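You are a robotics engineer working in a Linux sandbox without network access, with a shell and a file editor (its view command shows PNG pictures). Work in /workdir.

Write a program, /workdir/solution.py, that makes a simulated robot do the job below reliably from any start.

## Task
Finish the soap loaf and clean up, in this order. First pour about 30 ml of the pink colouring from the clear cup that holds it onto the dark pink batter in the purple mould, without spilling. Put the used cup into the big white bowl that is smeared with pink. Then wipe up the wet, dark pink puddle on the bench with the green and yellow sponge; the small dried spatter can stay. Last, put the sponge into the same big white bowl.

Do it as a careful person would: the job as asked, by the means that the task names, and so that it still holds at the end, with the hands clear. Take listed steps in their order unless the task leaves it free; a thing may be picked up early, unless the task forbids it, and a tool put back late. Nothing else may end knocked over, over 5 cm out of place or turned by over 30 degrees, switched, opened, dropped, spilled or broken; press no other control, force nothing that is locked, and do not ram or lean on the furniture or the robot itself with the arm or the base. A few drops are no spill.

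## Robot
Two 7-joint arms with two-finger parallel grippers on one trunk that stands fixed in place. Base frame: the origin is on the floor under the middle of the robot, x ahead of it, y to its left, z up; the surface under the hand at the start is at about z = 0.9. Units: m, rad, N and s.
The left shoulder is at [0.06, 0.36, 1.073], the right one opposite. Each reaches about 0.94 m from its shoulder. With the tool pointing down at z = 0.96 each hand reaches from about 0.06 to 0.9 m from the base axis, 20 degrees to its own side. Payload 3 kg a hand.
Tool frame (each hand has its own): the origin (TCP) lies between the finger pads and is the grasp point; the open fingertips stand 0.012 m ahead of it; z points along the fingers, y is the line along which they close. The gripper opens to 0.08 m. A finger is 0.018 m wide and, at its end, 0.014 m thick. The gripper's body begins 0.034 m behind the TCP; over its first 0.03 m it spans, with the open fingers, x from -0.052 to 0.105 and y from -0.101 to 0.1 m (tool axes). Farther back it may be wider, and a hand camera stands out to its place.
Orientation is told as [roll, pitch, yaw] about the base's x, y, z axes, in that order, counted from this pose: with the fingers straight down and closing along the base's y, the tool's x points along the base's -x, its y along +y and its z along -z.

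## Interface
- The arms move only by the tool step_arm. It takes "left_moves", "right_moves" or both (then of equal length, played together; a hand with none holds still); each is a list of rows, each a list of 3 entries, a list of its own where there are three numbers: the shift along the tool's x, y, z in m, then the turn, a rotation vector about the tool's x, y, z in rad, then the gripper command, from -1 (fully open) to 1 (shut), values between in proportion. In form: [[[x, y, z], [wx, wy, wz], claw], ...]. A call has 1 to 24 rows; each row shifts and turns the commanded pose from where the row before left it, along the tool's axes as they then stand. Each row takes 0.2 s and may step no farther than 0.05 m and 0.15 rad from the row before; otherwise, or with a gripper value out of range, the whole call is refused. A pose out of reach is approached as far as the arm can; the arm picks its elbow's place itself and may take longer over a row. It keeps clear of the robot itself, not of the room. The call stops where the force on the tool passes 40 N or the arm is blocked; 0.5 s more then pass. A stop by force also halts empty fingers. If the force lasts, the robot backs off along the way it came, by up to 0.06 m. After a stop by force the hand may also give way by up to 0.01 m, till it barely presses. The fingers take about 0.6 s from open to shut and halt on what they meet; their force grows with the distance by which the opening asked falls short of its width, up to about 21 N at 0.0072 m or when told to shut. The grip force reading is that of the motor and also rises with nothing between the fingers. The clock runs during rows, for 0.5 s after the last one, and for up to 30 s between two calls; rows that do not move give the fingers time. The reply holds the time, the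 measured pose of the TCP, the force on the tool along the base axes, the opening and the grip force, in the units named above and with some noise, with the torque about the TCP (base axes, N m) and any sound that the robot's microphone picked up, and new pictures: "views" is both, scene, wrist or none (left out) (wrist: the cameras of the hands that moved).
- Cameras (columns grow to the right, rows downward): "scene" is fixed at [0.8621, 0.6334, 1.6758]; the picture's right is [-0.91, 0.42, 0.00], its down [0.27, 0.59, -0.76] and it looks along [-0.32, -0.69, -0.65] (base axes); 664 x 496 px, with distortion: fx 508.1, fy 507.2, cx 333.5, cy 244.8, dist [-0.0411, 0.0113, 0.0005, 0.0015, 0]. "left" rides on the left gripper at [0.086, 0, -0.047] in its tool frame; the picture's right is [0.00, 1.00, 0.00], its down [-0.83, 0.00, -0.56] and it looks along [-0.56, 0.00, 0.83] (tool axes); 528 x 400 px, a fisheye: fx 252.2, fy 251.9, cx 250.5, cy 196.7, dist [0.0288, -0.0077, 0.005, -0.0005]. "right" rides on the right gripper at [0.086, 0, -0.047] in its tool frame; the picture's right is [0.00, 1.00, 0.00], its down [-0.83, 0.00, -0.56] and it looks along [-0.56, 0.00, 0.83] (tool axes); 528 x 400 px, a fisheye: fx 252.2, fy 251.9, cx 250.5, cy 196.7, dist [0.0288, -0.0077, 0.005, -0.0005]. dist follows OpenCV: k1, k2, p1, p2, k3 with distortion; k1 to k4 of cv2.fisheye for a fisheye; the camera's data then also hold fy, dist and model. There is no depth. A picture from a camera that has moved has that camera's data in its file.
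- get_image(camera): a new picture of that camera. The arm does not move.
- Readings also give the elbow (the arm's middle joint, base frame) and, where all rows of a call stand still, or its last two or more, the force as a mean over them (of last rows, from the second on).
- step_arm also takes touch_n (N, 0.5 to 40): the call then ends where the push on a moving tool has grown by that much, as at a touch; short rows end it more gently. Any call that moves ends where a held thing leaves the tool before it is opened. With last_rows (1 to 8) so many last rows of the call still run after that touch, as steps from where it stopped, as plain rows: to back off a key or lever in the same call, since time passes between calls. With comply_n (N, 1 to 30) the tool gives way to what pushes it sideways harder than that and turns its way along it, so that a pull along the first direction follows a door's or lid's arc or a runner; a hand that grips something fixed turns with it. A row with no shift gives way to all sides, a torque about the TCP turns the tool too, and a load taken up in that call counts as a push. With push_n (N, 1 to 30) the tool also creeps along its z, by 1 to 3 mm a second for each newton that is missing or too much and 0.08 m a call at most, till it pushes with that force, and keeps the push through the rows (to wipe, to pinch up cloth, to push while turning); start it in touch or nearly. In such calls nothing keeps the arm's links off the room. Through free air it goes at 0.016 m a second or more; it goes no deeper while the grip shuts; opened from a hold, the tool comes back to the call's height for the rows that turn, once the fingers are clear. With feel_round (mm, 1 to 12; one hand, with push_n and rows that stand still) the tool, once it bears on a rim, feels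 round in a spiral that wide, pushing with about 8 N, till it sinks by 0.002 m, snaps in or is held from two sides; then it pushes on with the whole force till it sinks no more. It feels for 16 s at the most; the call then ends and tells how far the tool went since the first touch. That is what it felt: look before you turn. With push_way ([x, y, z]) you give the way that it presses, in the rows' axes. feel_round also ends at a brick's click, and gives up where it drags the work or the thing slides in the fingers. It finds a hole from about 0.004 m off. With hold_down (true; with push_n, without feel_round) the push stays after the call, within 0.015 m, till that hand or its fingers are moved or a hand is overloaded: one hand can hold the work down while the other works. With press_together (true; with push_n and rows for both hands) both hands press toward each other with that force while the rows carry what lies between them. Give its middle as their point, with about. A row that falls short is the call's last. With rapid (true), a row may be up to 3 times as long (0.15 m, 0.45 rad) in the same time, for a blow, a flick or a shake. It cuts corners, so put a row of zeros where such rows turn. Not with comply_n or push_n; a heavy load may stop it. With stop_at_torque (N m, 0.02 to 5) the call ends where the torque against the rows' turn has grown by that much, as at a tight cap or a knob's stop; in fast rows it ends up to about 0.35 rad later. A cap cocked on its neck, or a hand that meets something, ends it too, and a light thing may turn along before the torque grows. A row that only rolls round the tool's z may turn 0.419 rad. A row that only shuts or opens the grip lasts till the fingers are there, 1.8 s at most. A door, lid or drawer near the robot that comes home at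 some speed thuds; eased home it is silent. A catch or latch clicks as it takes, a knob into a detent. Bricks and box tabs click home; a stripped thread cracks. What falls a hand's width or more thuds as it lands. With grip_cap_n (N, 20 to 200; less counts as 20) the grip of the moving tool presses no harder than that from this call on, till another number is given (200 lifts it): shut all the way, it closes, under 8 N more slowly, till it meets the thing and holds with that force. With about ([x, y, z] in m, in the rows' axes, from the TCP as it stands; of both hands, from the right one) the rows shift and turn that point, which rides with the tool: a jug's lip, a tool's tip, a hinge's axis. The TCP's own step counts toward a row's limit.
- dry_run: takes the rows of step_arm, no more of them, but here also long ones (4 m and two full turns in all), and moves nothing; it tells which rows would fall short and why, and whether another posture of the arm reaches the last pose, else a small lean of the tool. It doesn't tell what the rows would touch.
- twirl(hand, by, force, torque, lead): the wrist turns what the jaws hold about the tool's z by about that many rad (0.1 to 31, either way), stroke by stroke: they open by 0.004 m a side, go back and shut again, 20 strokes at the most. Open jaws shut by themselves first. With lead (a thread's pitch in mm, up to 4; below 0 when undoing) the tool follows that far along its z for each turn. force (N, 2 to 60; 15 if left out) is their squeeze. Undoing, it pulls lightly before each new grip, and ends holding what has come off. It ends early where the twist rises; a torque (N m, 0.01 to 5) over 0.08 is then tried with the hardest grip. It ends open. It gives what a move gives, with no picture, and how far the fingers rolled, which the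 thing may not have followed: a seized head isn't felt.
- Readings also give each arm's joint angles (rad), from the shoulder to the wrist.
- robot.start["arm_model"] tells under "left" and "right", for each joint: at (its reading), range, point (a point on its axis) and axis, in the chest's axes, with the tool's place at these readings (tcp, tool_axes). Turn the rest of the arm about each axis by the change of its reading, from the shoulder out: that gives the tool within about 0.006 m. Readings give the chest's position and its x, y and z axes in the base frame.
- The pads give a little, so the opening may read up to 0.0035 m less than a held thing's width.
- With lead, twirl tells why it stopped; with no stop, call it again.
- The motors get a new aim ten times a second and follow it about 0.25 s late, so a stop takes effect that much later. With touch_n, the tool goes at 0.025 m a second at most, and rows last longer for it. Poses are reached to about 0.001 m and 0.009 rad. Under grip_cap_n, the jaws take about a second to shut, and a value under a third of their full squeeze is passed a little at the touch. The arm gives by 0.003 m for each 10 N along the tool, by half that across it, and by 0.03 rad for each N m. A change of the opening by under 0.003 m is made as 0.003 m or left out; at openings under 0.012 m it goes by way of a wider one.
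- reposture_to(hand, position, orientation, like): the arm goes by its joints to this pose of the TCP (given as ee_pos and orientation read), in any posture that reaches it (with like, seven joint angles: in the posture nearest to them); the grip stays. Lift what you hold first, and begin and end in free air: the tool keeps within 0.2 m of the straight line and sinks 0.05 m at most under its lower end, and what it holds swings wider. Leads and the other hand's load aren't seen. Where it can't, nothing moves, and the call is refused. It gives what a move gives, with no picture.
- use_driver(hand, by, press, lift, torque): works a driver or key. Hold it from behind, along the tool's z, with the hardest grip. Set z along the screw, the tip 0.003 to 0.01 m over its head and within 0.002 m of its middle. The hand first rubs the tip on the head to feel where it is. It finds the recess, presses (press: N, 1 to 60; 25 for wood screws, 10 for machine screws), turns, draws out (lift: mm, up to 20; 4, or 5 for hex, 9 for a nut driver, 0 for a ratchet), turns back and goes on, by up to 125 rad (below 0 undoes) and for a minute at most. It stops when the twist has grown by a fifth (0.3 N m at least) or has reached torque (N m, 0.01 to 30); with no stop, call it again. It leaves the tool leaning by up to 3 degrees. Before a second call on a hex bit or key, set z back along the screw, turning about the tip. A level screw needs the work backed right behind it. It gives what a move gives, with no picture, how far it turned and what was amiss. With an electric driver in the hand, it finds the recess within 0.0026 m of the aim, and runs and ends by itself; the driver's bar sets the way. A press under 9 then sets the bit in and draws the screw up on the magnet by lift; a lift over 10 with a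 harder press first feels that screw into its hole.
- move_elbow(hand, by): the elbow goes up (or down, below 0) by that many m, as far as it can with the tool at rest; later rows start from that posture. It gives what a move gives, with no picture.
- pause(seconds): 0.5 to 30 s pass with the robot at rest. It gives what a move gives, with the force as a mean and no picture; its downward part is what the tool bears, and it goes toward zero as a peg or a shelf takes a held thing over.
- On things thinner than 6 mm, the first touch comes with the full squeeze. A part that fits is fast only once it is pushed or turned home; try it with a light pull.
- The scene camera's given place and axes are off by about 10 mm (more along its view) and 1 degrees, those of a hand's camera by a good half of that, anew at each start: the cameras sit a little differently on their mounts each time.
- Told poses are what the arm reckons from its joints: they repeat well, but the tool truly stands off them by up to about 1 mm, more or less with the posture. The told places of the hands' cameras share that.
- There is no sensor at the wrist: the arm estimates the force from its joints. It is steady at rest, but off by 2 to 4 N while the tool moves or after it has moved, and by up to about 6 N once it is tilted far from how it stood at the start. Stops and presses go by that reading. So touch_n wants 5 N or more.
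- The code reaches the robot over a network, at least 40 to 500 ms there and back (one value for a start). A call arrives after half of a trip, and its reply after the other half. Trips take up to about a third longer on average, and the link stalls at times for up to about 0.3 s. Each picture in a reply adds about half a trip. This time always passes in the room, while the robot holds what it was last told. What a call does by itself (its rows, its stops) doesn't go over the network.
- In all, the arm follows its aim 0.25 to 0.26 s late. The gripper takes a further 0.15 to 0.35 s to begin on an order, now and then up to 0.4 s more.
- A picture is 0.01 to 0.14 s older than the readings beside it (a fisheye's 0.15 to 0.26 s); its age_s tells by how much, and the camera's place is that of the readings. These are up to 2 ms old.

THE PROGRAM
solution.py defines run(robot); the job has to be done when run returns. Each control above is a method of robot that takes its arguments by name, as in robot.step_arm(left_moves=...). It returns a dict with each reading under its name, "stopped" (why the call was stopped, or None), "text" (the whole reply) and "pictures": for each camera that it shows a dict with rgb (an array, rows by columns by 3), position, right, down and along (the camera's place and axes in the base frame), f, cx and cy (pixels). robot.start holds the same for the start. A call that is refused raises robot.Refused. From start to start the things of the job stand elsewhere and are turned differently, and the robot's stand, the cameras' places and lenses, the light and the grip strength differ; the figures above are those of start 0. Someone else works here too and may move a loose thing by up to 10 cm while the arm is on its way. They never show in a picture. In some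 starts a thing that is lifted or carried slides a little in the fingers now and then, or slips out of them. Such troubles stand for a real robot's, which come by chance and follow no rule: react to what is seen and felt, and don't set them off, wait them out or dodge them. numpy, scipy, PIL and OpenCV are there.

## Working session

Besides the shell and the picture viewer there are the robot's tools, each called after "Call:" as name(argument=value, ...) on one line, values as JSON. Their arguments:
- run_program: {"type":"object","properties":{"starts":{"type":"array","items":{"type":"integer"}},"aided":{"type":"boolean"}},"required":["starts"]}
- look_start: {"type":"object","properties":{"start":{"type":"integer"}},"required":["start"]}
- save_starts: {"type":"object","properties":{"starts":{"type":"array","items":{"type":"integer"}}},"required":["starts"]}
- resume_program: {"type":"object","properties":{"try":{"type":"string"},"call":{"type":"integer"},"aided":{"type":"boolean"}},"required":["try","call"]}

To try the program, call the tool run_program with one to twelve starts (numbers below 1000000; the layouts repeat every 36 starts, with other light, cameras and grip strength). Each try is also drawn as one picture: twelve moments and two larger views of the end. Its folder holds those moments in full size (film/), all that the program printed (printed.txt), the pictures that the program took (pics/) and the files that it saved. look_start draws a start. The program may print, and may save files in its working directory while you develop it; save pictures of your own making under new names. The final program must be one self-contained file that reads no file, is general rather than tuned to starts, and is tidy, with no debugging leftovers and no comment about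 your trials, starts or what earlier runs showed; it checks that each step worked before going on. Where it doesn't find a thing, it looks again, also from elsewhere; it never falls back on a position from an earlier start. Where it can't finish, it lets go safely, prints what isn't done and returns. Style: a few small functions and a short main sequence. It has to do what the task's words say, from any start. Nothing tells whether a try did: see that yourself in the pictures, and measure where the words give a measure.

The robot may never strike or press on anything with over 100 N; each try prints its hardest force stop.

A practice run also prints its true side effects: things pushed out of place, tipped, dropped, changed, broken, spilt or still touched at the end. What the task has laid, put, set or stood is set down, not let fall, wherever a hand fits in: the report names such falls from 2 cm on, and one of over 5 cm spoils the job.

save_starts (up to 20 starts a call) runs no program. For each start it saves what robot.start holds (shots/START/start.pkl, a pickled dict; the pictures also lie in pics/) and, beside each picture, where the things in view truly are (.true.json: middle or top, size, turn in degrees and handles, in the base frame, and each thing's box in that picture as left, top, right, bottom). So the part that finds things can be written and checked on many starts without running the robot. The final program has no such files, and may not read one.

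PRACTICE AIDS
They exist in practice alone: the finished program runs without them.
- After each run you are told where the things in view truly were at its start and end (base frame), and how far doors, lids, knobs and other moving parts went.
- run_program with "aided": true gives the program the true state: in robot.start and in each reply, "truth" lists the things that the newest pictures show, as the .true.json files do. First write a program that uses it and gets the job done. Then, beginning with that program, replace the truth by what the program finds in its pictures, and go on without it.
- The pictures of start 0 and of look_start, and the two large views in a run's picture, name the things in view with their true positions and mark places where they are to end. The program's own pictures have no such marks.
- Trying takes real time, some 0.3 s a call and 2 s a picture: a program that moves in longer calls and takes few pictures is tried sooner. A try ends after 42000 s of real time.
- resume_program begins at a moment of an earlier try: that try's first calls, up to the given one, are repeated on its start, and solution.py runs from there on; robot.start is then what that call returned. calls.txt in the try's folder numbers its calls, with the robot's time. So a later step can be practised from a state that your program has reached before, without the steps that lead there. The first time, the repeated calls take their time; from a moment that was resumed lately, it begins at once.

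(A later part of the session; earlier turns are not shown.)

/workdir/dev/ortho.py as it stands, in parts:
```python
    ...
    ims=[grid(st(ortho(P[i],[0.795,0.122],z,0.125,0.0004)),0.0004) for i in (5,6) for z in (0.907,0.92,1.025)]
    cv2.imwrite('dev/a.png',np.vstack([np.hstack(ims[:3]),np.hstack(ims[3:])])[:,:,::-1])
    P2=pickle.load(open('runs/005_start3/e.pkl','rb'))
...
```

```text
truly, at the end (base frame, m): colour cup middle [0.816, 0.121, 0.943], turned 78.0 degrees; purple soap mould middle [0.892, -0.067, 0.943], turned -94.0 degrees; batter bowl middle [0.797, 0.138, 0.962], turned -96.0 degrees; sponge middle [0.473, 0.148, 0.916]; jar lid middle [0.888, 0.25, 1.047], turned -120.0 degrees; blender shaft middle [0.97, 0.167, 1.06], turned 168.0 degrees; blender button middle [0.738, 0.295, 0.953], slid to -0.0 (shut 0.0, open 0.002); brown measuring spoon middle [0.761, 0.25, 0.908], turned -154.0 degrees; soy wax jar middle [0.888, 0.25, 0.976], turned -120.0 degrees; steel measuring spoon middle [0.749, 0.262, 0.906], turned -167.0 degrees; stick blender middle [0.699, 0.301, 0.925], turned 79.0 degrees; steel swirl stick middle [1.024, 0.137, 1.004], turned 97.0 degrees; recipe note middle [1.0, 0.262, 1.101], its own corners [[0.962, 0.298, 1.1], [0.954, 0.237, 1.099], [1.038, 0.225, 1.1], [1.046, 0.287, 1.1]], 100% lying open; brown spatula middle [1.035, 0.149, 1.015], turned 104.0 degrees; whisk middle [1.01, 0.147, 1.019], turned 96.0 degrees; jar lid middle [1.006, 0.278, 1.092], turned -120.0 degrees
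truly, parts that move: mister head slides from 0 (shut) to 7 (open) mm: -0 at the start, -0 to -0 on the way, -0 at the end; scoop release wire turns from 0 (shut) to 2 (open) degrees: -0 at the start, -0 to -0 on the way, -0 at the end; pump head slides from 0 (shut) to 7 (open) mm: -0 at the start, -0 to -0 on the way, -0 at the end; blender button slides from 0 (shut) to 2 (open) mm: -0 at the start, -0 to -0 on the way, -0 at the end; thermometer button slides from 0 (shut) to 2 (open) mm: -0 at the start, -0 to -0 on the way, -0 at the end
0007, 0.1308]) gap 0.0801 0.0 q [0.14, -0.007, 0.492, 2.08, 0.003, 1.065, -2.473]
Lnear 110.6 ([0.542, 0.04, 0.939], 0, [-0.0103, -0.0003, 0.0702]) gap 0.0801 0.1 q [0.141, 0.12, 0.471, 2.129, -0.194, 0.798, -2.414]
t: 116.1
left_ee_pos: [0.5419, 0.0397, 0.978]
left_orientation: [-0.005, 0.143, 3.135]
left_force: [0.5, -1.2, 1.8]
left_mean force: [0.48, -1.16, 1.77]
left_ft_torque: [0.07, -0.17, 0.06]
left_finger_gap: 0.0707
left_gripper_force: 15.0
left_joint angles: [0.148, 0.169, 0.461, 2.161, -0.241, 0.726, -2.377]
left_elbow: [0.1791, 0.305, 1.372]
right_ee_pos: [0.3487, -0.4997, 1.2494]
right_orientation: [0.003, -0.203, 1.299]
right_force: [0.9, -1.5, -0.7]
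right_mean force: [0.92, -1.49, -0.65]
right_ft_torque: [0.22, 0.06, 0.12]
right_finger_gap: 0.0798
right_gripper_force: 0.1
right_joint angles: [0.028, -0.778, -0.387, 2.253, -0.065, 1.627, -1.557]
right_elbow: [-0.1059, -0.396, 1.3521]
left joints allow a turn about the tool's z of: [1.222, -4.538]
chest position: [0.0, -0.0002, 1.073]
chest axes: [[1.0, 0.0, 0.0], [0.0, 1.0, 0.0], [0.0, 0.0, 1.0]]
Lheld 116.1 ([0.542, 0.04, 0.939], 0, [-0.0055, -0.0001, 0.0386]) gap 0.0707 15.0 q [0.148, 0.169, 0.461, 2.161, -0.241, 0.726, -2.377]
Llifted 120.2 ([0.541, 0.039, 1.079], 0, [-0.0063, 0.0012, 0.0385]) gap 0.0707 15.0 q [0.134, -0.002, 0.475, 1.979, -0.096, 1.051, -2.496]
overbowl 123.3 ([0.797, 0.139, 0.962], 0, [0.0669, 0.016, 0.1801]) gap 0.0703 14.9 q [0.07, 0.349, 0.353, 1.497, -0.216, 1.211, -2.429]
   STOP left stopped in row 14 (left hand): the force on the tool changed by as much as was asked; the commanded pose now lies on the row's line, as far along as the tool got [0.816  0.1215 0.9912] [0.816 0.122 0.985] 0.0703 15.3 132.9
z 0.9912
cupin 140.5 ([0.816, 0.121, 0.943], 0, [0.0109, 0.023, 0.2563]) gap 0.0801 0.0 q [0.002, 0.126, 0.38, 1.803, -0.298, 0.824, -2.616]
Lsurvey2 146.1 ([0.473, 0.148, 0.916], None, [-0.1789, 0.0961, 0.3194]) gap 0.0801 0.0 q [0.33, 0.117, 0.257, 1.358, 0.23, 2.04, 0.663]
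puddle 148.8 None gap 0.0801 0.0 q [0.449, 0.372, 0.271, 1.543, -0.04, 1.323, 0.717]
sp above 152.1 ([0.473, 0.148, 0.916], None, [0.0004, -0.0006, 0.184]) gap 0.0801 0.0 q [0.298, -0.272, 0.168, 2.288, 0.042, 1.126, 0.113]
A 0.6
[0.475, -0.122, 0.017, 2.135, -0.007, 1.134, -2.046]
[0.45, 0.014, 0.267, 2.421, -1.311, 0.972, -0.876] [0.1261, 0.304, 1.3883]
[0.564, -0.091, -0.084, 1.979, 0.031, 1.347, -2.677]
sp over 167.1 None gap 0.0801 0.0 q [0.382, 0.733, -0.105, 0.803, 0.093, 1.709, -2.838]

start 9: the program ran to its end; ended at 196 s after 89 calls; force stops 0; side effects: sponge was laid on the spill, not wiped over it; picture: runs/010_start9/film.png
truly, at the start (base frame, m): colour cup middle [0.415, -0.286, 0.939], turned 155.0 degrees; purple soap mould middle [0.842, -0.017, 0.943], turned -94.0 degrees; batter bowl middle [0.747, 0.189, 0.962], turned -96.0 degrees; sponge middle [0.437, 0.284, 0.916]; bottle cap middle [0.761, -0.255, 1.057], turned 0.0 degrees; jar lid middle [0.664, -0.285, 0.983], turned -90.0 degrees; jar lid middle [0.675, -0.349, 1.009], turned -90.0 degrees; gold mica jar middle [0.675, -0.349, 0.995], turned -90.0 degrees; jar lid middle [0.676, -0.348, 0.973], turned 80.0 degrees; lotion base bottle middle [0.761, -0.255, 0.981], turned 0.0 degrees; mister head middle [0.823, -0.246, 1.006], slid to -0.0 (shut 0.0, open 0.007); sugar jar middle [0.664, -0.285, 0.943], turned -90.0 degrees; jar lid middle [0.731, -0.363, 0.993], turned -88.0 degrees; jar lid middle [0.841, -0.337, 1.06], turned -90.0 degrees; jar lid middle [0.73, -0.307, 0.951], turned -162.0 degrees; batter scoop middle [0.728, -0.149, 0.914], turned -1.0 degrees
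truly, at the end (base frame, m): colour cup middle [0.765, 0.172, 0.943], turned -1.0 degrees; purple soap mould middle [0.842, -0.017, 0.943], turned -94.0 degrees; batter bowl middle [0.747, 0.188, 0.962], turned -96.0 degrees; sponge middle [0.437, 0.284, 0.916]; jar lid middle [0.838, 0.3, 1.047], turned -120.0 degrees; blender shaft middle [0.92, 0.217, 1.06], turned 168.0 degrees; blender button middle [0.688, 0.345, 0.953], slid to -0.0 (shut 0.0, open 0.002); brown measuring spoon middle [0.711, 0.3, 0.908], turned -154.0 degrees; soy wax jar middle [0.838, 0.3, 0.976], turned -120.0 degrees; steel measuring spoon middle [0.699, 0.312, 0.906], turned -167.0 degrees; stick blender middle [0.649, 0.351, 0.925], turned 79.0 degrees; steel swirl stick middle [0.974, 0.187, 1.004], turned 97.0 degrees; recipe note middle [0.95, 0.312, 1.101], its own corners [[0.912, 0.348, 1.1], [0.904, 0.287, 1.099], [0.988, 0.275, 1.1], [0.996, 0.337, 1.1]], 100% lying open; brown spatula middle [0.985, 0.199, 1.015], turned 104.0 degrees; whisk middle [0.96, 0.197, 1.019], turned 96.0 degrees; jar lid middle [0.956, 0.328, 1.092], turned -120.0 degrees
truly, parts that move: mister head slides from 0 (shut) to 7 (open) mm: -0 at the start, -0 to -0 on the way, -0 at the end; scoop release wire turns from 0 (shut) to 2 (open) degrees: -0 at the start, -0 to -0 on the way, -0 at the end; thermometer button slides from 0 (shut) to 2 (open) mm: -0 at the start, -0 to -0 on the way, -0 at the end; pump head slides from 0 (shut) to 7 (open) mm: -0 at the start, -0 to -0 on the way, -0 at the end; blender button slides from 0 (shut) to 2 (open) mm: -0 at the start, -0 to -0 on the way, -0 at the end
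, 0, [0.0418, 0.0009, 0.1303]) gap 0.08 0.1 q [0.431, -0.239, 0.157, 2.339, 0.033, 1.038, -2.538]
Lnear 129.3 ([0.49, 0.1, 0.939], 0, [-0.0089, 0.0016, 0.0692]) gap 0.08 0.0 q [0.401, -0.112, 0.157, 2.405, -0.093, 0.73, -2.524]
t: 136.1
left_ee_pos: [0.4895, 0.1009, 0.9766]
left_orientation: [-0.007, 0.143, 3.135]
left_force: [0.2, 0.3, 0.9]
left_mean force: [0.07, 0.39, 0.96]
left_ft_torque: [0.26, 0.1, 0.13]
left_finger_gap: 0.0707
left_gripper_force: 19.0
left_joint angles: [0.398, -0.054, 0.159, 2.433, -0.119, 0.646, -2.499]
left_elbow: [0.1139, 0.3229, 1.3931]
right_ee_pos: [0.3492, -0.5009, 1.2482]
right_orientation: [-0.004, -0.204, 1.304]
right_force: [-0.2, -0.5, 1.7]
right_mean force: [-0.24, -0.5, 1.7]
right_ft_torque: [-0.04, 0.1, 0.01]
right_finger_gap: 0.08
right_gripper_force: 0.0
right_joint angles: [0.262, -0.862, -0.517, 2.253, -0.185, 1.641, -1.422]
right_elbow: [-0.1161, -0.4489, 1.3331]
left joints allow a turn about the tool's z of: [1.047, -4.538]
chest position: [0.0, -0.0001, 1.073]
chest axes: [[1.0, 0.0, 0.0], [0.0, 1.0, 0.0], [0.0, 0.0, 1.0]]
Lheld 136.1 ([0.49, 0.1, 0.939], 0, [-0.0049, 0.0012, 0.0373]) gap 0.0707 19.0 q [0.398, -0.054, 0.159, 2.433, -0.119, 0.646, -2.499]
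Llifted 140.9 ([0.489, 0.1, 1.08], 1, [-0.0055, 0.0012, 0.0369]) gap 0.0705 19.0 q [0.412, -0.237, 0.147, 2.241, -0.052, 1.018, -2.567]
overbowl 144.7 ([0.747, 0.189, 0.962], 0, [0.0653, 0.0164, 0.1793]) gap 0.0705 18.8 q [0.281, 0.119, 0.03, 1.799, -0.091, 1.103, -2.552]
   STOP left stopped in row 14 (left hand): the force on the tool changed by as much as was asked; the commanded pose now lies on the row's line, as far along as the tool got [0.7662 0.1727 0.9908] [0.766 0.172 0.985] 0.0705 18.1 155.5
z 0.9908
cupin 164.1 ([0.765, 0.172, 0.943], 0, [0.0105, 0.0204, 0.2556]) gap 0.08 0.0 q [0.237, -0.08, 0.072, 2.051, -0.199, 0.75, -2.714]
Lsurvey2 170.4 ([0.437, 0.284, 0.916], None, [-0.1474, 0.2336, 0.3346]) gap 0.08 0.0 q [0.384, 0.115, 0.197, 1.363, 0.237, 2.037, 0.661]
puddle 173.4 None gap 0.08 0.0 q [0.442, 0.138, 0.232, 1.861, 0.024, 1.23, 0.674]
sp above 176.9 ([0.437, 0.284, 0.916], None, [-0.0011, 0.0001, 0.1847]) gap 0.08 0.1 q [0.185, -0.534, 0.019, 2.52, 0.003, 1.152, 1.107]
A 0.9
[0.822, -0.265, -0.257, 2.279, -0.086, 1.122, -1.634]
[0.808, 0.038, 0.044, 2.374, -1.028, 1.246, -0.766] [0.1231, 0.2889, 1.3859]
[0.965, -0.246, -0.4, 2.128, -0.049, 1.33, -2.546]
sp over 195.4 None gap 0.08 0.1 q [0.724, 0.449, -0.578, 1.342, 0.251, 1.518, -2.985]

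start 10: the program ran to its end; ended at 184 s after 88 calls; force stops 0; side effects: sponge was laid on the spill, not wiped over it; picture: runs/010_start10/film.png
truly, at the start (base frame, m): colour cup middle [0.381, -0.242, 0.939], turned 29.0 degrees; purple soap mould middle [0.842, -0.067, 0.943], turned -94.0 degrees; batter bowl middle [0.747, 0.139, 0.962], turned -96.0 degrees; sponge middle [0.375, 0.089, 0.916]; bottle cap middle [0.761, -0.305, 1.057], turned 0.0 degrees; jar lid middle [0.675, -0.399, 1.009], turned -90.0 degrees; blender button middle [0.688, 0.295, 0.953], slid to -0.0 (shut 0.0, open 0.002); jar lid middle [0.664, -0.335, 0.983], turned -90.0 degrees; stick blender middle [0.649, 0.301, 0.925], turned 79.0 degrees; gold mica jar middle [0.675, -0.399, 0.995], turned -90.0 degrees; jar lid middle [0.676, -0.398, 0.973], turned 80.0 degrees; steel measuring spoon middle [0.699, 0.262, 0.906], turned -167.0 degrees; brown measuring spoon middle [0.711, 0.25, 0.908], turned -154.0 degrees; bottle cap middle [0.691, -0.569, 1.093], turned -60.0 degrees; jar lid middle [0.731, -0.413, 0.993], turned -88.0 degrees; jar lid middle [0.838, 0.25, 1.047], turned -120.0 degrees
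truly, at the end (base frame, m): colour cup middle [0.765, 0.124, 0.943], turned -126.0 degrees; purple soap mould middle [0.842, -0.067, 0.943], turned -94.0 degrees; batter bowl middle [0.747, 0.139, 0.962], turned -96.0 degrees; sponge middle [0.375, 0.089, 0.916]; jar lid middle [0.838, 0.25, 1.047], turned -120.0 degrees; blender shaft middle [0.92, 0.167, 1.06], turned 168.0 degrees; blender button middle [0.688, 0.295, 0.953], slid to -0.0 (shut 0.0, open 0.002); brown measuring spoon middle [0.711, 0.25, 0.908], turned -154.0 degrees; soy wax jar middle [0.838, 0.25, 0.976], turned -120.0 degrees; steel measuring spoon middle [0.699, 0.262, 0.906], turned -167.0 degrees; stick blender middle [0.649, 0.301, 0.925], turned 79.0 degrees; recipe note middle [0.95, 0.262, 1.101], its own corners [[0.912, 0.298, 1.1], [0.904, 0.237, 1.099], [0.988, 0.225, 1.1], [0.996, 0.287, 1.1]], 100% lying open; steel swirl stick middle [0.974, 0.137, 1.004], turned 97.0 degrees; brown spatula middle [0.985, 0.149, 1.015], turned 104.0 degrees; whisk middle [0.96, 0.147, 1.019], turned 96.0 degrees; jar lid middle [0.956, 0.278, 1.092], turned -120.0 degrees
truly, parts that move: blender button slides from 0 (shut) to 2 (open) mm: -0 at the start, -0 to -0 on the way, -0 at the end; scoop release wire turns from 0 (shut) to 2 (open) degrees: -0 at the start, -0 to -0 on the way, -0 at the end; mister head slides from 0 (shut) to 7 (open) mm: -0 at the start, -0 to -0 on the way, -0 at the end; pump head slides from 0 (shut) to 7 (open) mm: -0 at the start, -0 to -0 on the way, -0 at the end; thermometer button slides from 0 (shut) to 2 (open) mm: -0 at the start, -0 to -0 on the way, -0 at the end
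388, 0.0003, 0.1311]) gap 0.08 0.1 q [0.227, 0.442, 0.836, 1.634, -0.344, 1.216, -1.965]
Lnear 122.5 ([0.492, -0.16, 0.939], 0, [-0.0121, 0.0004, 0.07]) gap 0.08 0.0 q [0.271, 0.517, 0.747, 1.681, -0.534, 1.042, -1.937]
t: 129.2
left_ee_pos: [0.4941, -0.1594, 0.978]
left_orientation: [-0.002, 0.14, -3.14]
left_force: [-1.7, 0.3, 0.4]
left_mean force: [-1.72, 0.24, 0.64]
left_ft_torque: [-0.03, -0.14, 0.1]
left_finger_gap: 0.0703
left_gripper_force: 17.1
left_joint angles: [0.284, 0.553, 0.723, 1.71, -0.569, 0.986, -1.909]
left_elbow: [0.2551, 0.246, 1.3089]
right_ee_pos: [0.3513, -0.5009, 1.2502]
right_orientation: [0.005, -0.201, 1.302]
right_force: [-0.6, -0.1, -1.0]
right_mean force: [-0.63, -0.12, -0.99]
right_ft_torque: [0.08, -0.05, -0.04]
right_finger_gap: 0.08
right_gripper_force: 0.1
right_joint angles: [0.059, -0.777, -0.405, 2.244, -0.079, 1.628, -1.545]
right_elbow: [-0.105, -0.4029, 1.3519]
left joints allow a turn about the tool's z of: [1.92, -4.189]
chest position: [-0.0002, 0.0, 1.073]
chest axes: [[1.0, 0.0, 0.0], [0.0, 1.0, 0.0], [0.0, 0.0, 1.0]]
Lheld 129.2 ([0.492, -0.159, 0.939], 0, [-0.0075, -0.0003, 0.0383]) gap 0.0703 17.1 q [0.284, 0.553, 0.723, 1.71, -0.569, 0.986, -1.909]
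Llifted 133.7 ([0.492, -0.159, 1.079], 0, [-0.0076, 0.0001, 0.039]) gap 0.0703 16.7 q [0.267, 0.431, 0.789, 1.515, -0.442, 1.262, -2.018]
overbowl 138.6 ([0.747, 0.139, 0.962], 0, [0.065, 0.0174, 0.1781]) gap 0.0703 17.1 q [-0.182, 0.22, 0.625, 1.709, -0.234, 1.157, -2.379]
   STOP left stopped in row 14 (left hand): the force on the tool changed by as much as was asked; the commanded pose now lies on the row's line, as far along as the tool got [0.7681 0.1233 0.9911] [0.766 0.122 0.985] 0.0703 17.6 148.4
z 0.9911
cupin 157.2 ([0.765, 0.124, 0.943], 0, [0.0104, 0.0175, 0.2564]) gap 0.08 0.0 q [-0.288, -0.035, 0.672, 1.984, -0.215, 0.778, -2.632]
Lsurvey2 163.2 ([0.375, 0.089, 0.916], None, [-0.0919, 0.0396, 0.3598]) gap 0.08 0.0 q [-0.023, 0.133, 0.648, 1.368, 0.199, 2.03, 0.693]
puddle 166.8 None gap 0.08 0.0 q [0.147, 0.279, 0.648, 1.731, -0.106, 1.265, 0.819]
sp above 169.4 ([0.375, 0.089, 0.916], None, [-0.0008, 0.0011, 0.184]) gap 0.08 0.0 q [0.112, -0.499, 0.536, 2.424, 0.269, 1.171, -0.061]
A 0.9
[0.302, -0.267, 0.225, 2.278, 0.058, 1.127, -1.747]
[0.262, 0.037, 0.593, 2.379, -1.037, 1.257, -0.764] [0.1251, 0.295, 1.3859]
[0.51, -0.229, 0.01, 2.126, 0.052, 1.335, -2.634]
sp over 183.3 None gap 0.08 0.2 q [0.387, 0.456, -0.049, 1.255, 0.054, 1.531, -2.8]

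start 12: the program ran to its end; ended at 163 s after 88 calls; force stops 0; side effects: sponge was laid on the spill, not wiped over it; picture: runs/010_start12/film.png
truly, at the start (base frame, m): colour cup middle [0.358, -0.152, 0.939], turned 29.0 degrees; purple soap mould middle [0.843, -0.017, 0.943], turned -94.0 degrees; batter bowl middle [0.747, 0.189, 0.962], turned -96.0 degrees; sponge middle [0.443, 0.229, 0.916]; jar lid middle [0.838, 0.3, 1.047], turned -120.0 degrees; jar lid middle [0.664, -0.285, 0.983], turned -90.0 degrees; bottle cap middle [0.761, -0.255, 1.057], turned 0.0 degrees; blender button middle [0.688, 0.345, 0.953], slid to -0.0 (shut 0.0, open 0.002); jar lid middle [0.675, -0.349, 1.009], turned -90.0 degrees; gold mica jar middle [0.675, -0.349, 0.995], turned -90.0 degrees; stick blender middle [0.649, 0.352, 0.925], turned 79.0 degrees; jar lid middle [0.676, -0.348, 0.973], turned 80.0 degrees; sugar jar middle [0.664, -0.285, 0.943], turned -90.0 degrees; thermometer button middle [0.659, 0.427, 0.932], slid to -0.0 (shut 0.0, open 0.002); blender shaft middle [0.92, 0.218, 1.06], turned 168.0 degrees; batter scoop middle [0.728, -0.149, 0.914], turned -1.0 degrees
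truly, at the end (base frame, m): colour cup middle [0.767, 0.169, 0.943], turned -122.0 degrees; purple soap mould middle [0.842, -0.016, 0.943], turned -94.0 degrees; batter bowl middle [0.747, 0.189, 0.962], turned -96.0 degrees; sponge middle [0.443, 0.229, 0.916]; jar lid middle [0.838, 0.3, 1.047], turned -120.0 degrees; blender shaft middle [0.92, 0.218, 1.06], turned 168.0 degrees; blender button middle [0.688, 0.345, 0.953], slid to -0.0 (shut 0.0, open 0.002); brown measuring spoon middle [0.711, 0.3, 0.908], turned -154.0 degrees; soy wax jar middle [0.838, 0.3, 0.976], turned -120.0 degrees; steel measuring spoon middle [0.699, 0.312, 0.906], turned -167.0 degrees; stick blender middle [0.649, 0.352, 0.925], turned 79.0 degrees; recipe note middle [0.95, 0.312, 1.101], its own corners [[0.912, 0.349, 1.1], [0.904, 0.287, 1.099], [0.988, 0.275, 1.1], [0.996, 0.337, 1.1]], 100% lying open; steel swirl stick middle [0.974, 0.187, 1.004], turned 97.0 degrees; brown spatula middle [0.985, 0.199, 1.015], turned 104.0 degrees; jar lid middle [0.956, 0.328, 1.092], turned -120.0 degrees; whisk middle [0.96, 0.197, 1.019], turned 96.0 degrees
truly, parts that move: blender button slides from 0 (shut) to 2 (open) mm: -0 at the start, -0 to -0 on the way, -0 at the end; thermometer button slides from 0 (shut) to 2 (open) mm: -0 at the start, -0 to -0 on the way, -0 at the end; mister head slides from 0 (shut) to 7 (open) mm: -0 at the start, -0 to -0 on the way, -0 at the end; scoop release wire turns from 0 (shut) to 2 (open) degrees: -0 at the start, -0 to -0 on the way, -0 at the end; pump head slides from 0 (shut) to 7 (open) mm: -0 at the start, -0 to -0 on the way, -0 at the end
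08, -0.087, 1.105, 1.045]
Lorbit-1.5 101.5 ([0.394, -0.101, 0.939], 0, [0.0427, -0.0002, 0.1316]) gap 0.0799 0.2 q [0.321, 0.22, 0.71, 1.848, -0.161, 1.126, -0.417]
Lorbit-3.1 104.9 ([0.394, -0.101, 0.939], 0, [0.0423, -0.0009, 0.1321]) gap 0.0799 0.1 q [0.194, -0.003, 0.813, 2.073, 0.003, 1.068, -2.101]
Lnear 107.3 ([0.394, -0.101, 0.939], 0, [-0.0092, -0.0012, 0.0715]) gap 0.0799 0.1 q [0.136, 0.14, 0.853, 2.135, -0.295, 0.853, -1.976]
t: 112.5
left_ee_pos: [0.3937, -0.1016, 0.979]
left_orientation: [0.003, 0.141, 3.14]
left_force: [-1.3, 0.3, 1.0]
left_mean force: [-1.27, 0.15, 1.22]
left_ft_torque: [0.03, -0.16, 0.0]
left_finger_gap: 0.0706
left_gripper_force: 16.5
left_joint angles: [0.161, 0.204, 0.826, 2.159, -0.374, 0.794, -1.916]
left_elbow: [0.167, 0.2809, 1.371]
right_ee_pos: [0.3495, -0.4994, 1.2509]
right_orientation: [-0.002, -0.197, 1.3]
right_force: [-1.4, 2.4, -0.5]
right_mean force: [-1.42, 2.46, -0.44]
right_ft_torque: [-0.18, -0.17, 0.06]
right_finger_gap: 0.0797
right_gripper_force: 0.1
right_joint angles: [0.021, -0.777, -0.379, 2.251, -0.065, 1.625, -1.56]
right_elbow: [-0.106, -0.3939, 1.3519]
left joints allow a turn about the tool's z of: [2.094, -4.014]
chest position: [0.0001, 0.0001, 1.073]
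chest axes: [[1.0, 0.0, 0.0], [0.0, 1.0, 0.0], [0.0, 0.0, 1.0]]
Lheld 112.5 ([0.394, -0.102, 0.939], 0, [-0.0053, 0.0003, 0.0396]) gap 0.0706 16.5 q [0.161, 0.204, 0.826, 2.159, -0.374, 0.794, -1.916]
Llifted 117.2 ([0.392, -0.101, 1.079], 1, [-0.0067, -0.0002, 0.0398]) gap 0.0701 18.5 q [0.117, -0.024, 0.853, 1.984, -0.108, 1.091, -2.124]
overbowl 122.1 ([0.747, 0.189, 0.962], 0, [0.0665, 0.0151, 0.1809]) gap 0.0701 18.4 q [-0.152, 0.131, 0.489, 1.796, -0.154, 1.112, -2.503]
z 0.985
cupin 138.9 ([0.767, 0.169, 0.943], 0, [0.0091, 0.0229, 0.2603]) gap 0.0799 0.0 q [-0.234, -0.101, 0.522, 2.056, -0.117, 0.738, -2.773]
Lsurvey2 144.6 ([0.443, 0.229, 0.916], None, [-0.1524, 0.1797, 0.3318]) gap 0.0799 0.1 q [-0.009, 0.122, 0.62, 1.374, 0.208, 2.028, 0.679]
puddle 146.7 None gap 0.0799 0.0 q [0.002, 0.168, 0.696, 1.859, -0.045, 1.234, 0.71]
sp above 149.1 ([0.443, 0.229, 0.916], None, [0.0006, -0.0, 0.1855]) gap 0.0799 0.0 q [-0.098, -0.504, 0.382, 2.459, 0.199, 1.157, 0.072]
A 0.9
[0.311, -0.267, 0.211, 2.278, 0.063, 1.122, -1.758]
[0.265, 0.037, 0.585, 2.375, -1.042, 1.253, -0.761] [0.1259, 0.2949, 1.3859]
[0.476, -0.23, 0.038, 2.126, 0.059, 1.332, -2.648]
sp over 163.1 None gap 0.0799 0.0 q [0.326, 0.393, -0.059, 1.342, 0.051, 1.501, -2.875]

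start 13: the program ran to its end; ended at 165 s after 88 calls; force stops 0; side effects: sponge was laid on the spill, not wiped over it; picture: runs/010_start13/film.png
truly, at the start (base frame, m): colour cup middle [0.46, -0.374, 0.939], turned 16.0 degrees; purple soap mould middle [0.843, -0.117, 0.943], turned -94.0 degrees; batter bowl middle [0.747, 0.089, 0.962], turned -96.0 degrees; sponge middle [0.321, 0.011, 0.916]; jar lid middle [0.675, -0.449, 1.009], turned -90.0 degrees; jar lid middle [0.664, -0.385, 0.983], turned -90.0 degrees; gold mica jar middle [0.675, -0.449, 0.995], turned -90.0 degrees; bottle cap middle [0.761, -0.355, 1.057], turned 0.0 degrees; jar lid middle [0.676, -0.448, 0.973], turned 80.0 degrees; bottle cap middle [0.691, -0.619, 1.093], turned -60.0 degrees; sugar jar middle [0.664, -0.385, 0.943], turned -90.0 degrees; jar lid middle [0.677, -0.517, 0.973], turned -125.0 degrees; jar lid middle [0.731, -0.463, 0.993], turned -88.0 degrees; blender button middle [0.688, 0.245, 0.953], slid to -0.0 (shut 0.0, open 0.002); umber oxide jar middle [0.676, -0.448, 0.938], turned 80.0 degrees; stick blender middle [0.649, 0.252, 0.925], turned 79.0 degrees
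truly, at the end (base frame, m): colour cup middle [0.765, 0.071, 0.943], turned -138.0 degrees; purple soap mould middle [0.842, -0.116, 0.943], turned -94.0 degrees; batter bowl middle [0.748, 0.089, 0.962], turned -96.0 degrees; sponge middle [0.321, 0.011, 0.916]; jar lid middle [0.838, 0.2, 1.047], turned -120.0 degrees; blender shaft middle [0.92, 0.118, 1.06], turned 168.0 degrees; blender button middle [0.688, 0.245, 0.953], slid to -0.0 (shut 0.0, open 0.002); brown measuring spoon middle [0.711, 0.2, 0.908], turned -154.0 degrees; soy wax jar middle [0.838, 0.2, 0.976], turned -120.0 degrees; steel measuring spoon middle [0.699, 0.212, 0.906], turned -167.0 degrees; stick blender middle [0.649, 0.252, 0.925], turned 79.0 degrees; recipe note middle [0.95, 0.212, 1.101], its own corners [[0.912, 0.249, 1.1], [0.904, 0.187, 1.099], [0.988, 0.175, 1.1], [0.996, 0.237, 1.1]], 100% lying open; steel swirl stick middle [0.974, 0.087, 1.004], turned 97.0 degrees; brown spatula middle [0.985, 0.099, 1.015], turned 104.0 degrees; whisk middle [0.96, 0.097, 1.019], turned 96.0 degrees; jar lid middle [0.956, 0.228, 1.092], turned -120.0 degrees
truly, parts that move: blender button slides from 0 (shut) to 2 (open) mm: -0 at the start, -0 to -0 on the way, -0 at the end; scoop release wire turns from 0 (shut) to 2 (open) degrees: -0 at the start, -0 to -0 on the way, -0 at the end; mister head slides from 0 (shut) to 7 (open) mm: -0 at the start, -0 to -0 on the way, -0 at the end; pump head slides from 0 (shut) to 7 (open) mm: -0 at the start, -0 to -0 on the way, -0 at the end; thermometer button slides from 0 (shut) to 2 (open) mm: -0 at the start, -0 to -0 on the way, -0 at the end
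, [0.0433, 0.0006, 0.1305]) gap 0.08 0.0 q [0.419, -0.044, 0.325, 2.122, 0.01, 1.063, -2.367]
Lnear 111.1 ([0.494, 0.0, 0.939], 0, [-0.0088, -0.0004, 0.0696]) gap 0.08 0.1 q [0.403, 0.072, 0.312, 2.183, -0.159, 0.791, -2.323]
t: 117.0
left_ee_pos: [0.4931, -0.0005, 0.9772]
left_orientation: [0.0, 0.14, 3.14]
left_force: [-0.3, 1.1, 1.8]
left_mean force: [-0.36, 1.1, 1.86]
left_ft_torque: [-0.11, -0.05, 0.09]
left_finger_gap: 0.0688
left_gripper_force: 19.9
left_joint angles: [0.405, 0.122, 0.309, 2.21, -0.195, 0.717, -2.293]
left_elbow: [0.1569, 0.291, 1.377]
right_ee_pos: [0.3514, -0.501, 1.2488]
right_orientation: [0.002, -0.204, 1.306]
right_force: [0.4, 0.1, -1.5]
right_mean force: [0.47, 0.03, -1.49]
right_ft_torque: [-0.05, 0.12, 0.09]
right_finger_gap: 0.08
right_gripper_force: 0.0
right_joint angles: [0.178, -0.819, -0.475, 2.248, -0.136, 1.634, -1.478]
right_elbow: [-0.1111, -0.4292, 1.3429]
left joints allow a turn about the tool's z of: [1.396, -4.363]
chest position: [-0.0, 0.0, 1.0729]
chest axes: [[1.0, 0.0, 0.0], [0.0, 1.0, 0.0], [0.0, 0.0, 1.0]]
Lheld 117.0 ([0.494, -0.001, 0.939], 0, [-0.0044, 0.0005, 0.038]) gap 0.0688 19.9 q [0.405, 0.122, 0.309, 2.21, -0.195, 0.717, -2.293]
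Llifted 120.9 ([0.493, -0.001, 1.08], 0, [-0.0044, 0.0009, 0.0367]) gap 0.0688 20.0 q [0.396, -0.047, 0.319, 2.03, -0.087, 1.052, -2.389]
overbowl 123.9 ([0.747, 0.089, 0.962], 0, [0.0683, 0.0155, 0.1792]) gap 0.0688 19.4 q [0.283, 0.244, 0.202, 1.632, -0.154, 1.169, -2.361]
   STOP left stopped in row 14 (left hand): the force on the tool changed by as much as was asked; the commanded pose now lies on the row's line, as far along as the tool got [0.7644 0.0711 0.9908] [0.766 0.072 0.985] 0.0686 19.3 133.1
z 0.9908
cupin 140.5 ([0.765, 0.071, 0.943], 0, [0.01, 0.0214, 0.2559]) gap 0.0796 0.1 q [0.295, 0.042, 0.178, 1.892, -0.284, 0.829, -2.52]
Lsurvey2 146.1 ([0.321, 0.011, 0.916], None, [-0.0423, -0.0412, 0.3843]) gap 0.0796 0.1 q [0.468, 0.12, 0.099, 1.351, 0.248, 2.053, 0.642]
puddle 148.7 None gap 0.0796 0.1 q [0.63, 0.351, 0.175, 1.564, 0.01, 1.309, 0.791]
sp above 152.9 ([0.321, 0.011, 0.916], None, [-0.001, -0.0002, 0.1834]) gap 0.0796 0.0 q [0.747, -0.365, 0.164, 2.375, 0.065, 1.129, -0.869]
A 1.2
[0.62, -0.253, -0.075, 2.269, -0.03, 1.131, -1.382]
[0.677, 0.148, 0.171, 2.21, -0.848, 1.447, -0.675] [0.1499, 0.269, 1.373]
[0.801, -0.234, -0.258, 2.121, -0.009, 1.333, -2.59]
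sp over 164.5 None gap 0.0796 0.0 q [0.63, 0.572, -0.332, 1.096, 0.208, 1.595, -2.808]

start 14: the program ran to its end; ended at 151 s after 88 calls; force stops 0; side effects: sponge was laid on the spill, not wiped over it; picture: runs/010_start14/film.png
truly, at the start (base frame, m): colour cup middle [0.357, -0.262, 0.939], turned -17.0 degrees; purple soap mould middle [0.843, -0.117, 0.943], turned -94.0 degrees; batter bowl middle [0.747, 0.089, 0.962], turned -96.0 degrees; sponge middle [0.325, -0.123, 0.916]; bottle cap middle [0.761, -0.355, 1.057], turned 0.0 degrees; jar lid middle [0.675, -0.449, 1.009], turned -90.0 degrees; jar lid middle [0.664, -0.385, 0.983], turned -90.0 degrees; gold mica jar middle [0.675, -0.449, 0.995], turned -90.0 degrees; jar lid middle [0.676, -0.448, 0.973], turned 80.0 degrees; bottle cap middle [0.691, -0.619, 1.093], turned -60.0 degrees; jar lid middle [0.731, -0.463, 0.993], turned -88.0 degrees; blender button middle [0.688, 0.245, 0.953], slid to -0.0 (shut 0.0, open 0.002); jar lid middle [0.841, -0.437, 1.06], turned -90.0 degrees; jar lid middle [0.838, 0.2, 1.047], turned -120.0 degrees; sugar jar middle [0.664, -0.385, 0.943], turned -90.0 degrees; lotion base bottle middle [0.761, -0.355, 0.981], turned 0.0 degrees
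truly, at the end (base frame, m): colour cup middle [0.765, 0.071, 0.943], turned -171.0 degrees; purple soap mould middle [0.842, -0.116, 0.943], turned -94.0 degrees; batter bowl middle [0.747, 0.089, 0.962], turned -96.0 degrees; sponge middle [0.325, -0.123, 0.916]; jar lid middle [0.838, 0.2, 1.047], turned -120.0 degrees; blender shaft middle [0.92, 0.118, 1.06], turned 168.0 degrees; blender button middle [0.688, 0.245, 0.953], slid to -0.0 (shut 0.0, open 0.002); brown measuring spoon middle [0.711, 0.2, 0.908], turned -154.0 degrees; soy wax jar middle [0.838, 0.2, 0.976], turned -120.0 degrees; steel measuring spoon middle [0.699, 0.212, 0.906], turned -167.0 degrees; stick blender middle [0.649, 0.252, 0.925], turned 79.0 degrees; steel swirl stick middle [0.974, 0.087, 1.004], turned 97.0 degrees; recipe note middle [0.95, 0.212, 1.101], its own corners [[0.912, 0.249, 1.1], [0.904, 0.187, 1.099], [0.988, 0.175, 1.1], [0.996, 0.237, 1.1]], 100% lying open; brown spatula middle [0.985, 0.099, 1.015], turned 104.0 degrees; whisk middle [0.96, 0.097, 1.019], turned 96.0 degrees; jar lid middle [0.956, 0.228, 1.092], turned -120.0 degrees
truly, parts that move: blender button slides from 0 (shut) to 2 (open) mm: -0 at the start, -0 to -0 on the way, -0 at the end; scoop release wire turns from 0 (shut) to 2 (open) degrees: -0 at the start, -0 to -0 on the way, -0 at the end; mister head slides from 0 (shut) to 7 (open) mm: -0 at the start, -0 to -0 on the way, -0 at the end; pump head slides from 0 (shut) to 7 (open) mm: -0 at the start, -0 to -0 on the way, -0 at the end; thermometer button slides from 0 (shut) to 2 (open) mm: -0 at the start, -0 to -0 on the way, -0 at the end
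, -0.0021, 0.1326]) gap 0.08 0.1 q [0.346, -0.044, 0.398, 2.115, 0.026, 1.061, -2.37]
Lnear 101.4 ([0.493, -0.001, 0.939], 0, [-0.011, -0.0012, 0.0716]) gap 0.08 0.1 q [0.333, 0.075, 0.386, 2.173, -0.168, 0.799, -2.314]
t: 106.5
left_ee_pos: [0.4937, -0.0024, 0.9797]
left_orientation: [0.002, 0.14, 3.142]
left_force: [-0.1, 0.8, 0.6]
left_mean force: [-0.11, 0.93, 0.68]
left_ft_torque: [-0.23, 0.05, 0.01]
left_finger_gap: 0.0693
left_gripper_force: 17.5
left_joint angles: [0.337, 0.126, 0.38, 2.201, -0.208, 0.726, -2.283]
left_elbow: [0.1589, 0.293, 1.3769]
right_ee_pos: [0.348, -0.5001, 1.2478]
right_orientation: [0.0, -0.206, 1.3]
right_force: [1.6, -1.4, -0.1]
right_mean force: [1.7, -1.41, -0.12]
right_ft_torque: [0.16, 0.34, 0.03]
right_finger_gap: 0.08
right_gripper_force: 0.0
right_joint angles: [0.339, -0.902, -0.555, 2.253, -0.227, 1.656, -1.365]
right_elbow: [-0.118, -0.4689, 1.3242]
left joints allow a turn about the tool's z of: [1.396, -4.363]
chest position: [-0.0002, 0.0, 1.0731]
chest axes: [[1.0, 0.0, 0.0], [0.0, 1.0, 0.0], [0.0, 0.0, 1.0]]
Lheld 106.5 ([0.493, -0.002, 0.939], 0, [-0.0064, -0.0005, 0.0402]) gap 0.0693 17.5 q [0.337, 0.126, 0.38, 2.201, -0.208, 0.726, -2.283]
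Llifted 110.0 ([0.492, -0.001, 1.079], 0, [-0.0072, -0.0009, 0.0402]) gap 0.0693 17.5 q [0.328, -0.044, 0.387, 2.019, -0.086, 1.058, -2.389]
overbowl 112.7 ([0.747, 0.089, 0.962], 0, [0.0663, 0.0147, 0.1797]) gap 0.0693 17.5 q [0.223, 0.251, 0.269, 1.623, -0.169, 1.173, -2.354]
   STOP left stopped in row 14 (left hand): the force on the tool changed by as much as was asked; the commanded pose now lies on the row's line, as far along as the tool got [0.7673 0.0716 0.9914] [0.766 0.072 0.985] 0.0693 17.7 121.1
z 0.9914
cupin 128.0 ([0.765, 0.071, 0.943], 0, [0.0105, 0.0218, 0.2565]) gap 0.08 0.0 q [0.223, 0.037, 0.25, 1.901, -0.291, 0.824, -2.512]
Lsurvey2 133.3 ([0.325, -0.123, 0.916], None, [-0.0454, -0.1725, 0.3824]) gap 0.08 0.1 q [0.408, 0.11, 0.164, 1.365, 0.248, 2.042, 0.651]
puddle 135.6 None gap 0.08 0.1 q [0.583, 0.354, 0.234, 1.562, -0.009, 1.309, 0.813]
sp above 139.8 ([0.325, -0.123, 0.916], None, [0.0018, -0.0005, 0.1835]) gap 0.08 0.0 q [0.602, -0.002, 0.471, 1.995, -0.002, 1.154, -0.84]
A 0.3
[0.449, -0.255, 0.086, 2.272, 0.024, 1.127, -2.323]
[0.049, -0.213, 0.648, 2.637, -1.478, 0.656, -0.874] [0.0549, 0.31, 1.3961]
[0.545, -0.225, -0.021, 2.121, 0.045, 1.335, -2.627]
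sp over 150.7 None gap 0.08 0.0 q [0.449, 0.55, -0.045, 1.101, 0.061, 1.587, -2.731]
```

```bash
cd /workdir; grep -h -E "STOP|MOVED|slipped|FINAL" runs/010_*/printed.txt | grep -v "as was asked" | cut -c1-200; cat > dev/data.py <<'E'
import pickle,glob,re,cv2,numpy as np
def load(pat='010'):
    D={}
    for f in sorted(glob.glob(f'runs/{pat}_start*/e.pkl'),key=lambda s:int(re.search(r'start(\d+)',s).group(1))):
        D[int(re.search(r'start(\d+)',f).group(1))]=pickle.load(open(f,'rb'))
    return D
def pick(P,tag): return [p for p in P if p['tag']==tag][-1]
def tile(ims,n,out='dev/a.png'):
    H=max(i.shape[0] for i in ims);W=max(i.shape[1] for i in ims)
    ims=[cv2.copyMakeBorder(i if i.ndim==3 else np.dstack([i]*3),0,H-i.shape[0],0,W-i.shape[1],0) for i in ims]
    while len(ims)%n: ims.append(ims[0]*0)
    cv2.imwrite(out,np.vstack([np.hstack(ims[i:i+n]) for i in range(0,len(ims),n)])[:,:,::-1])
def label(im,t):
    im=np.ascontiguousarray(im); cv2.putText(im,str(t),(3,16),0,0.55,(0,0,255),2); return im
E
python3 - <<'E'
import sys; sys.path.insert(0,'dev')
from data import *
D=load()
print([p['tag'] for p in D[0]])
ims=[]
for s,P in D.items():
    for t in ('Rorbit0.0','Lorbit0.1'):
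        ims.append(label(cv2.resize(pick(P,t)['rgb'][40:210,175:345],None,fx=1.7,fy=1.7,interpolation=cv2.INTER_CUBIC),f'{s} {t}'))
tile(ims,6)
tile([label(cv2.resize(pick(P,'survey')['rgb'],None,fx=.85,fy=.85),s) for s,P in D.items()],4,'dev/b.png')
E
```

```text
FINAL 65
FINAL 63
FINAL 73
FINAL 66
FINAL 68
FINAL 69
FINAL 70
FINAL 65
FINAL 70
FINAL 65
FINAL 65
FINAL 67
['mould', 'survey', 'Rorbit-1.6', 'Rorbit1.6', 'Rorbit0.0', 'Rnear', 'Rheld', 'Rlifted', 'flipped', 'pre', 't50', 't65', 'final', 'upright', 'spot', 'Rafter3.0', 'Lbowl', 'Lsurvey', 'Lorbit0.1', 'Lorbit-1.5', 'Lorbit-3.1', 'Lnear', 'Lheld', 'Llifted', 'overbowl', 'cupin', 'Lsurvey2', 'puddle', 'sp above', 'sp over']
```

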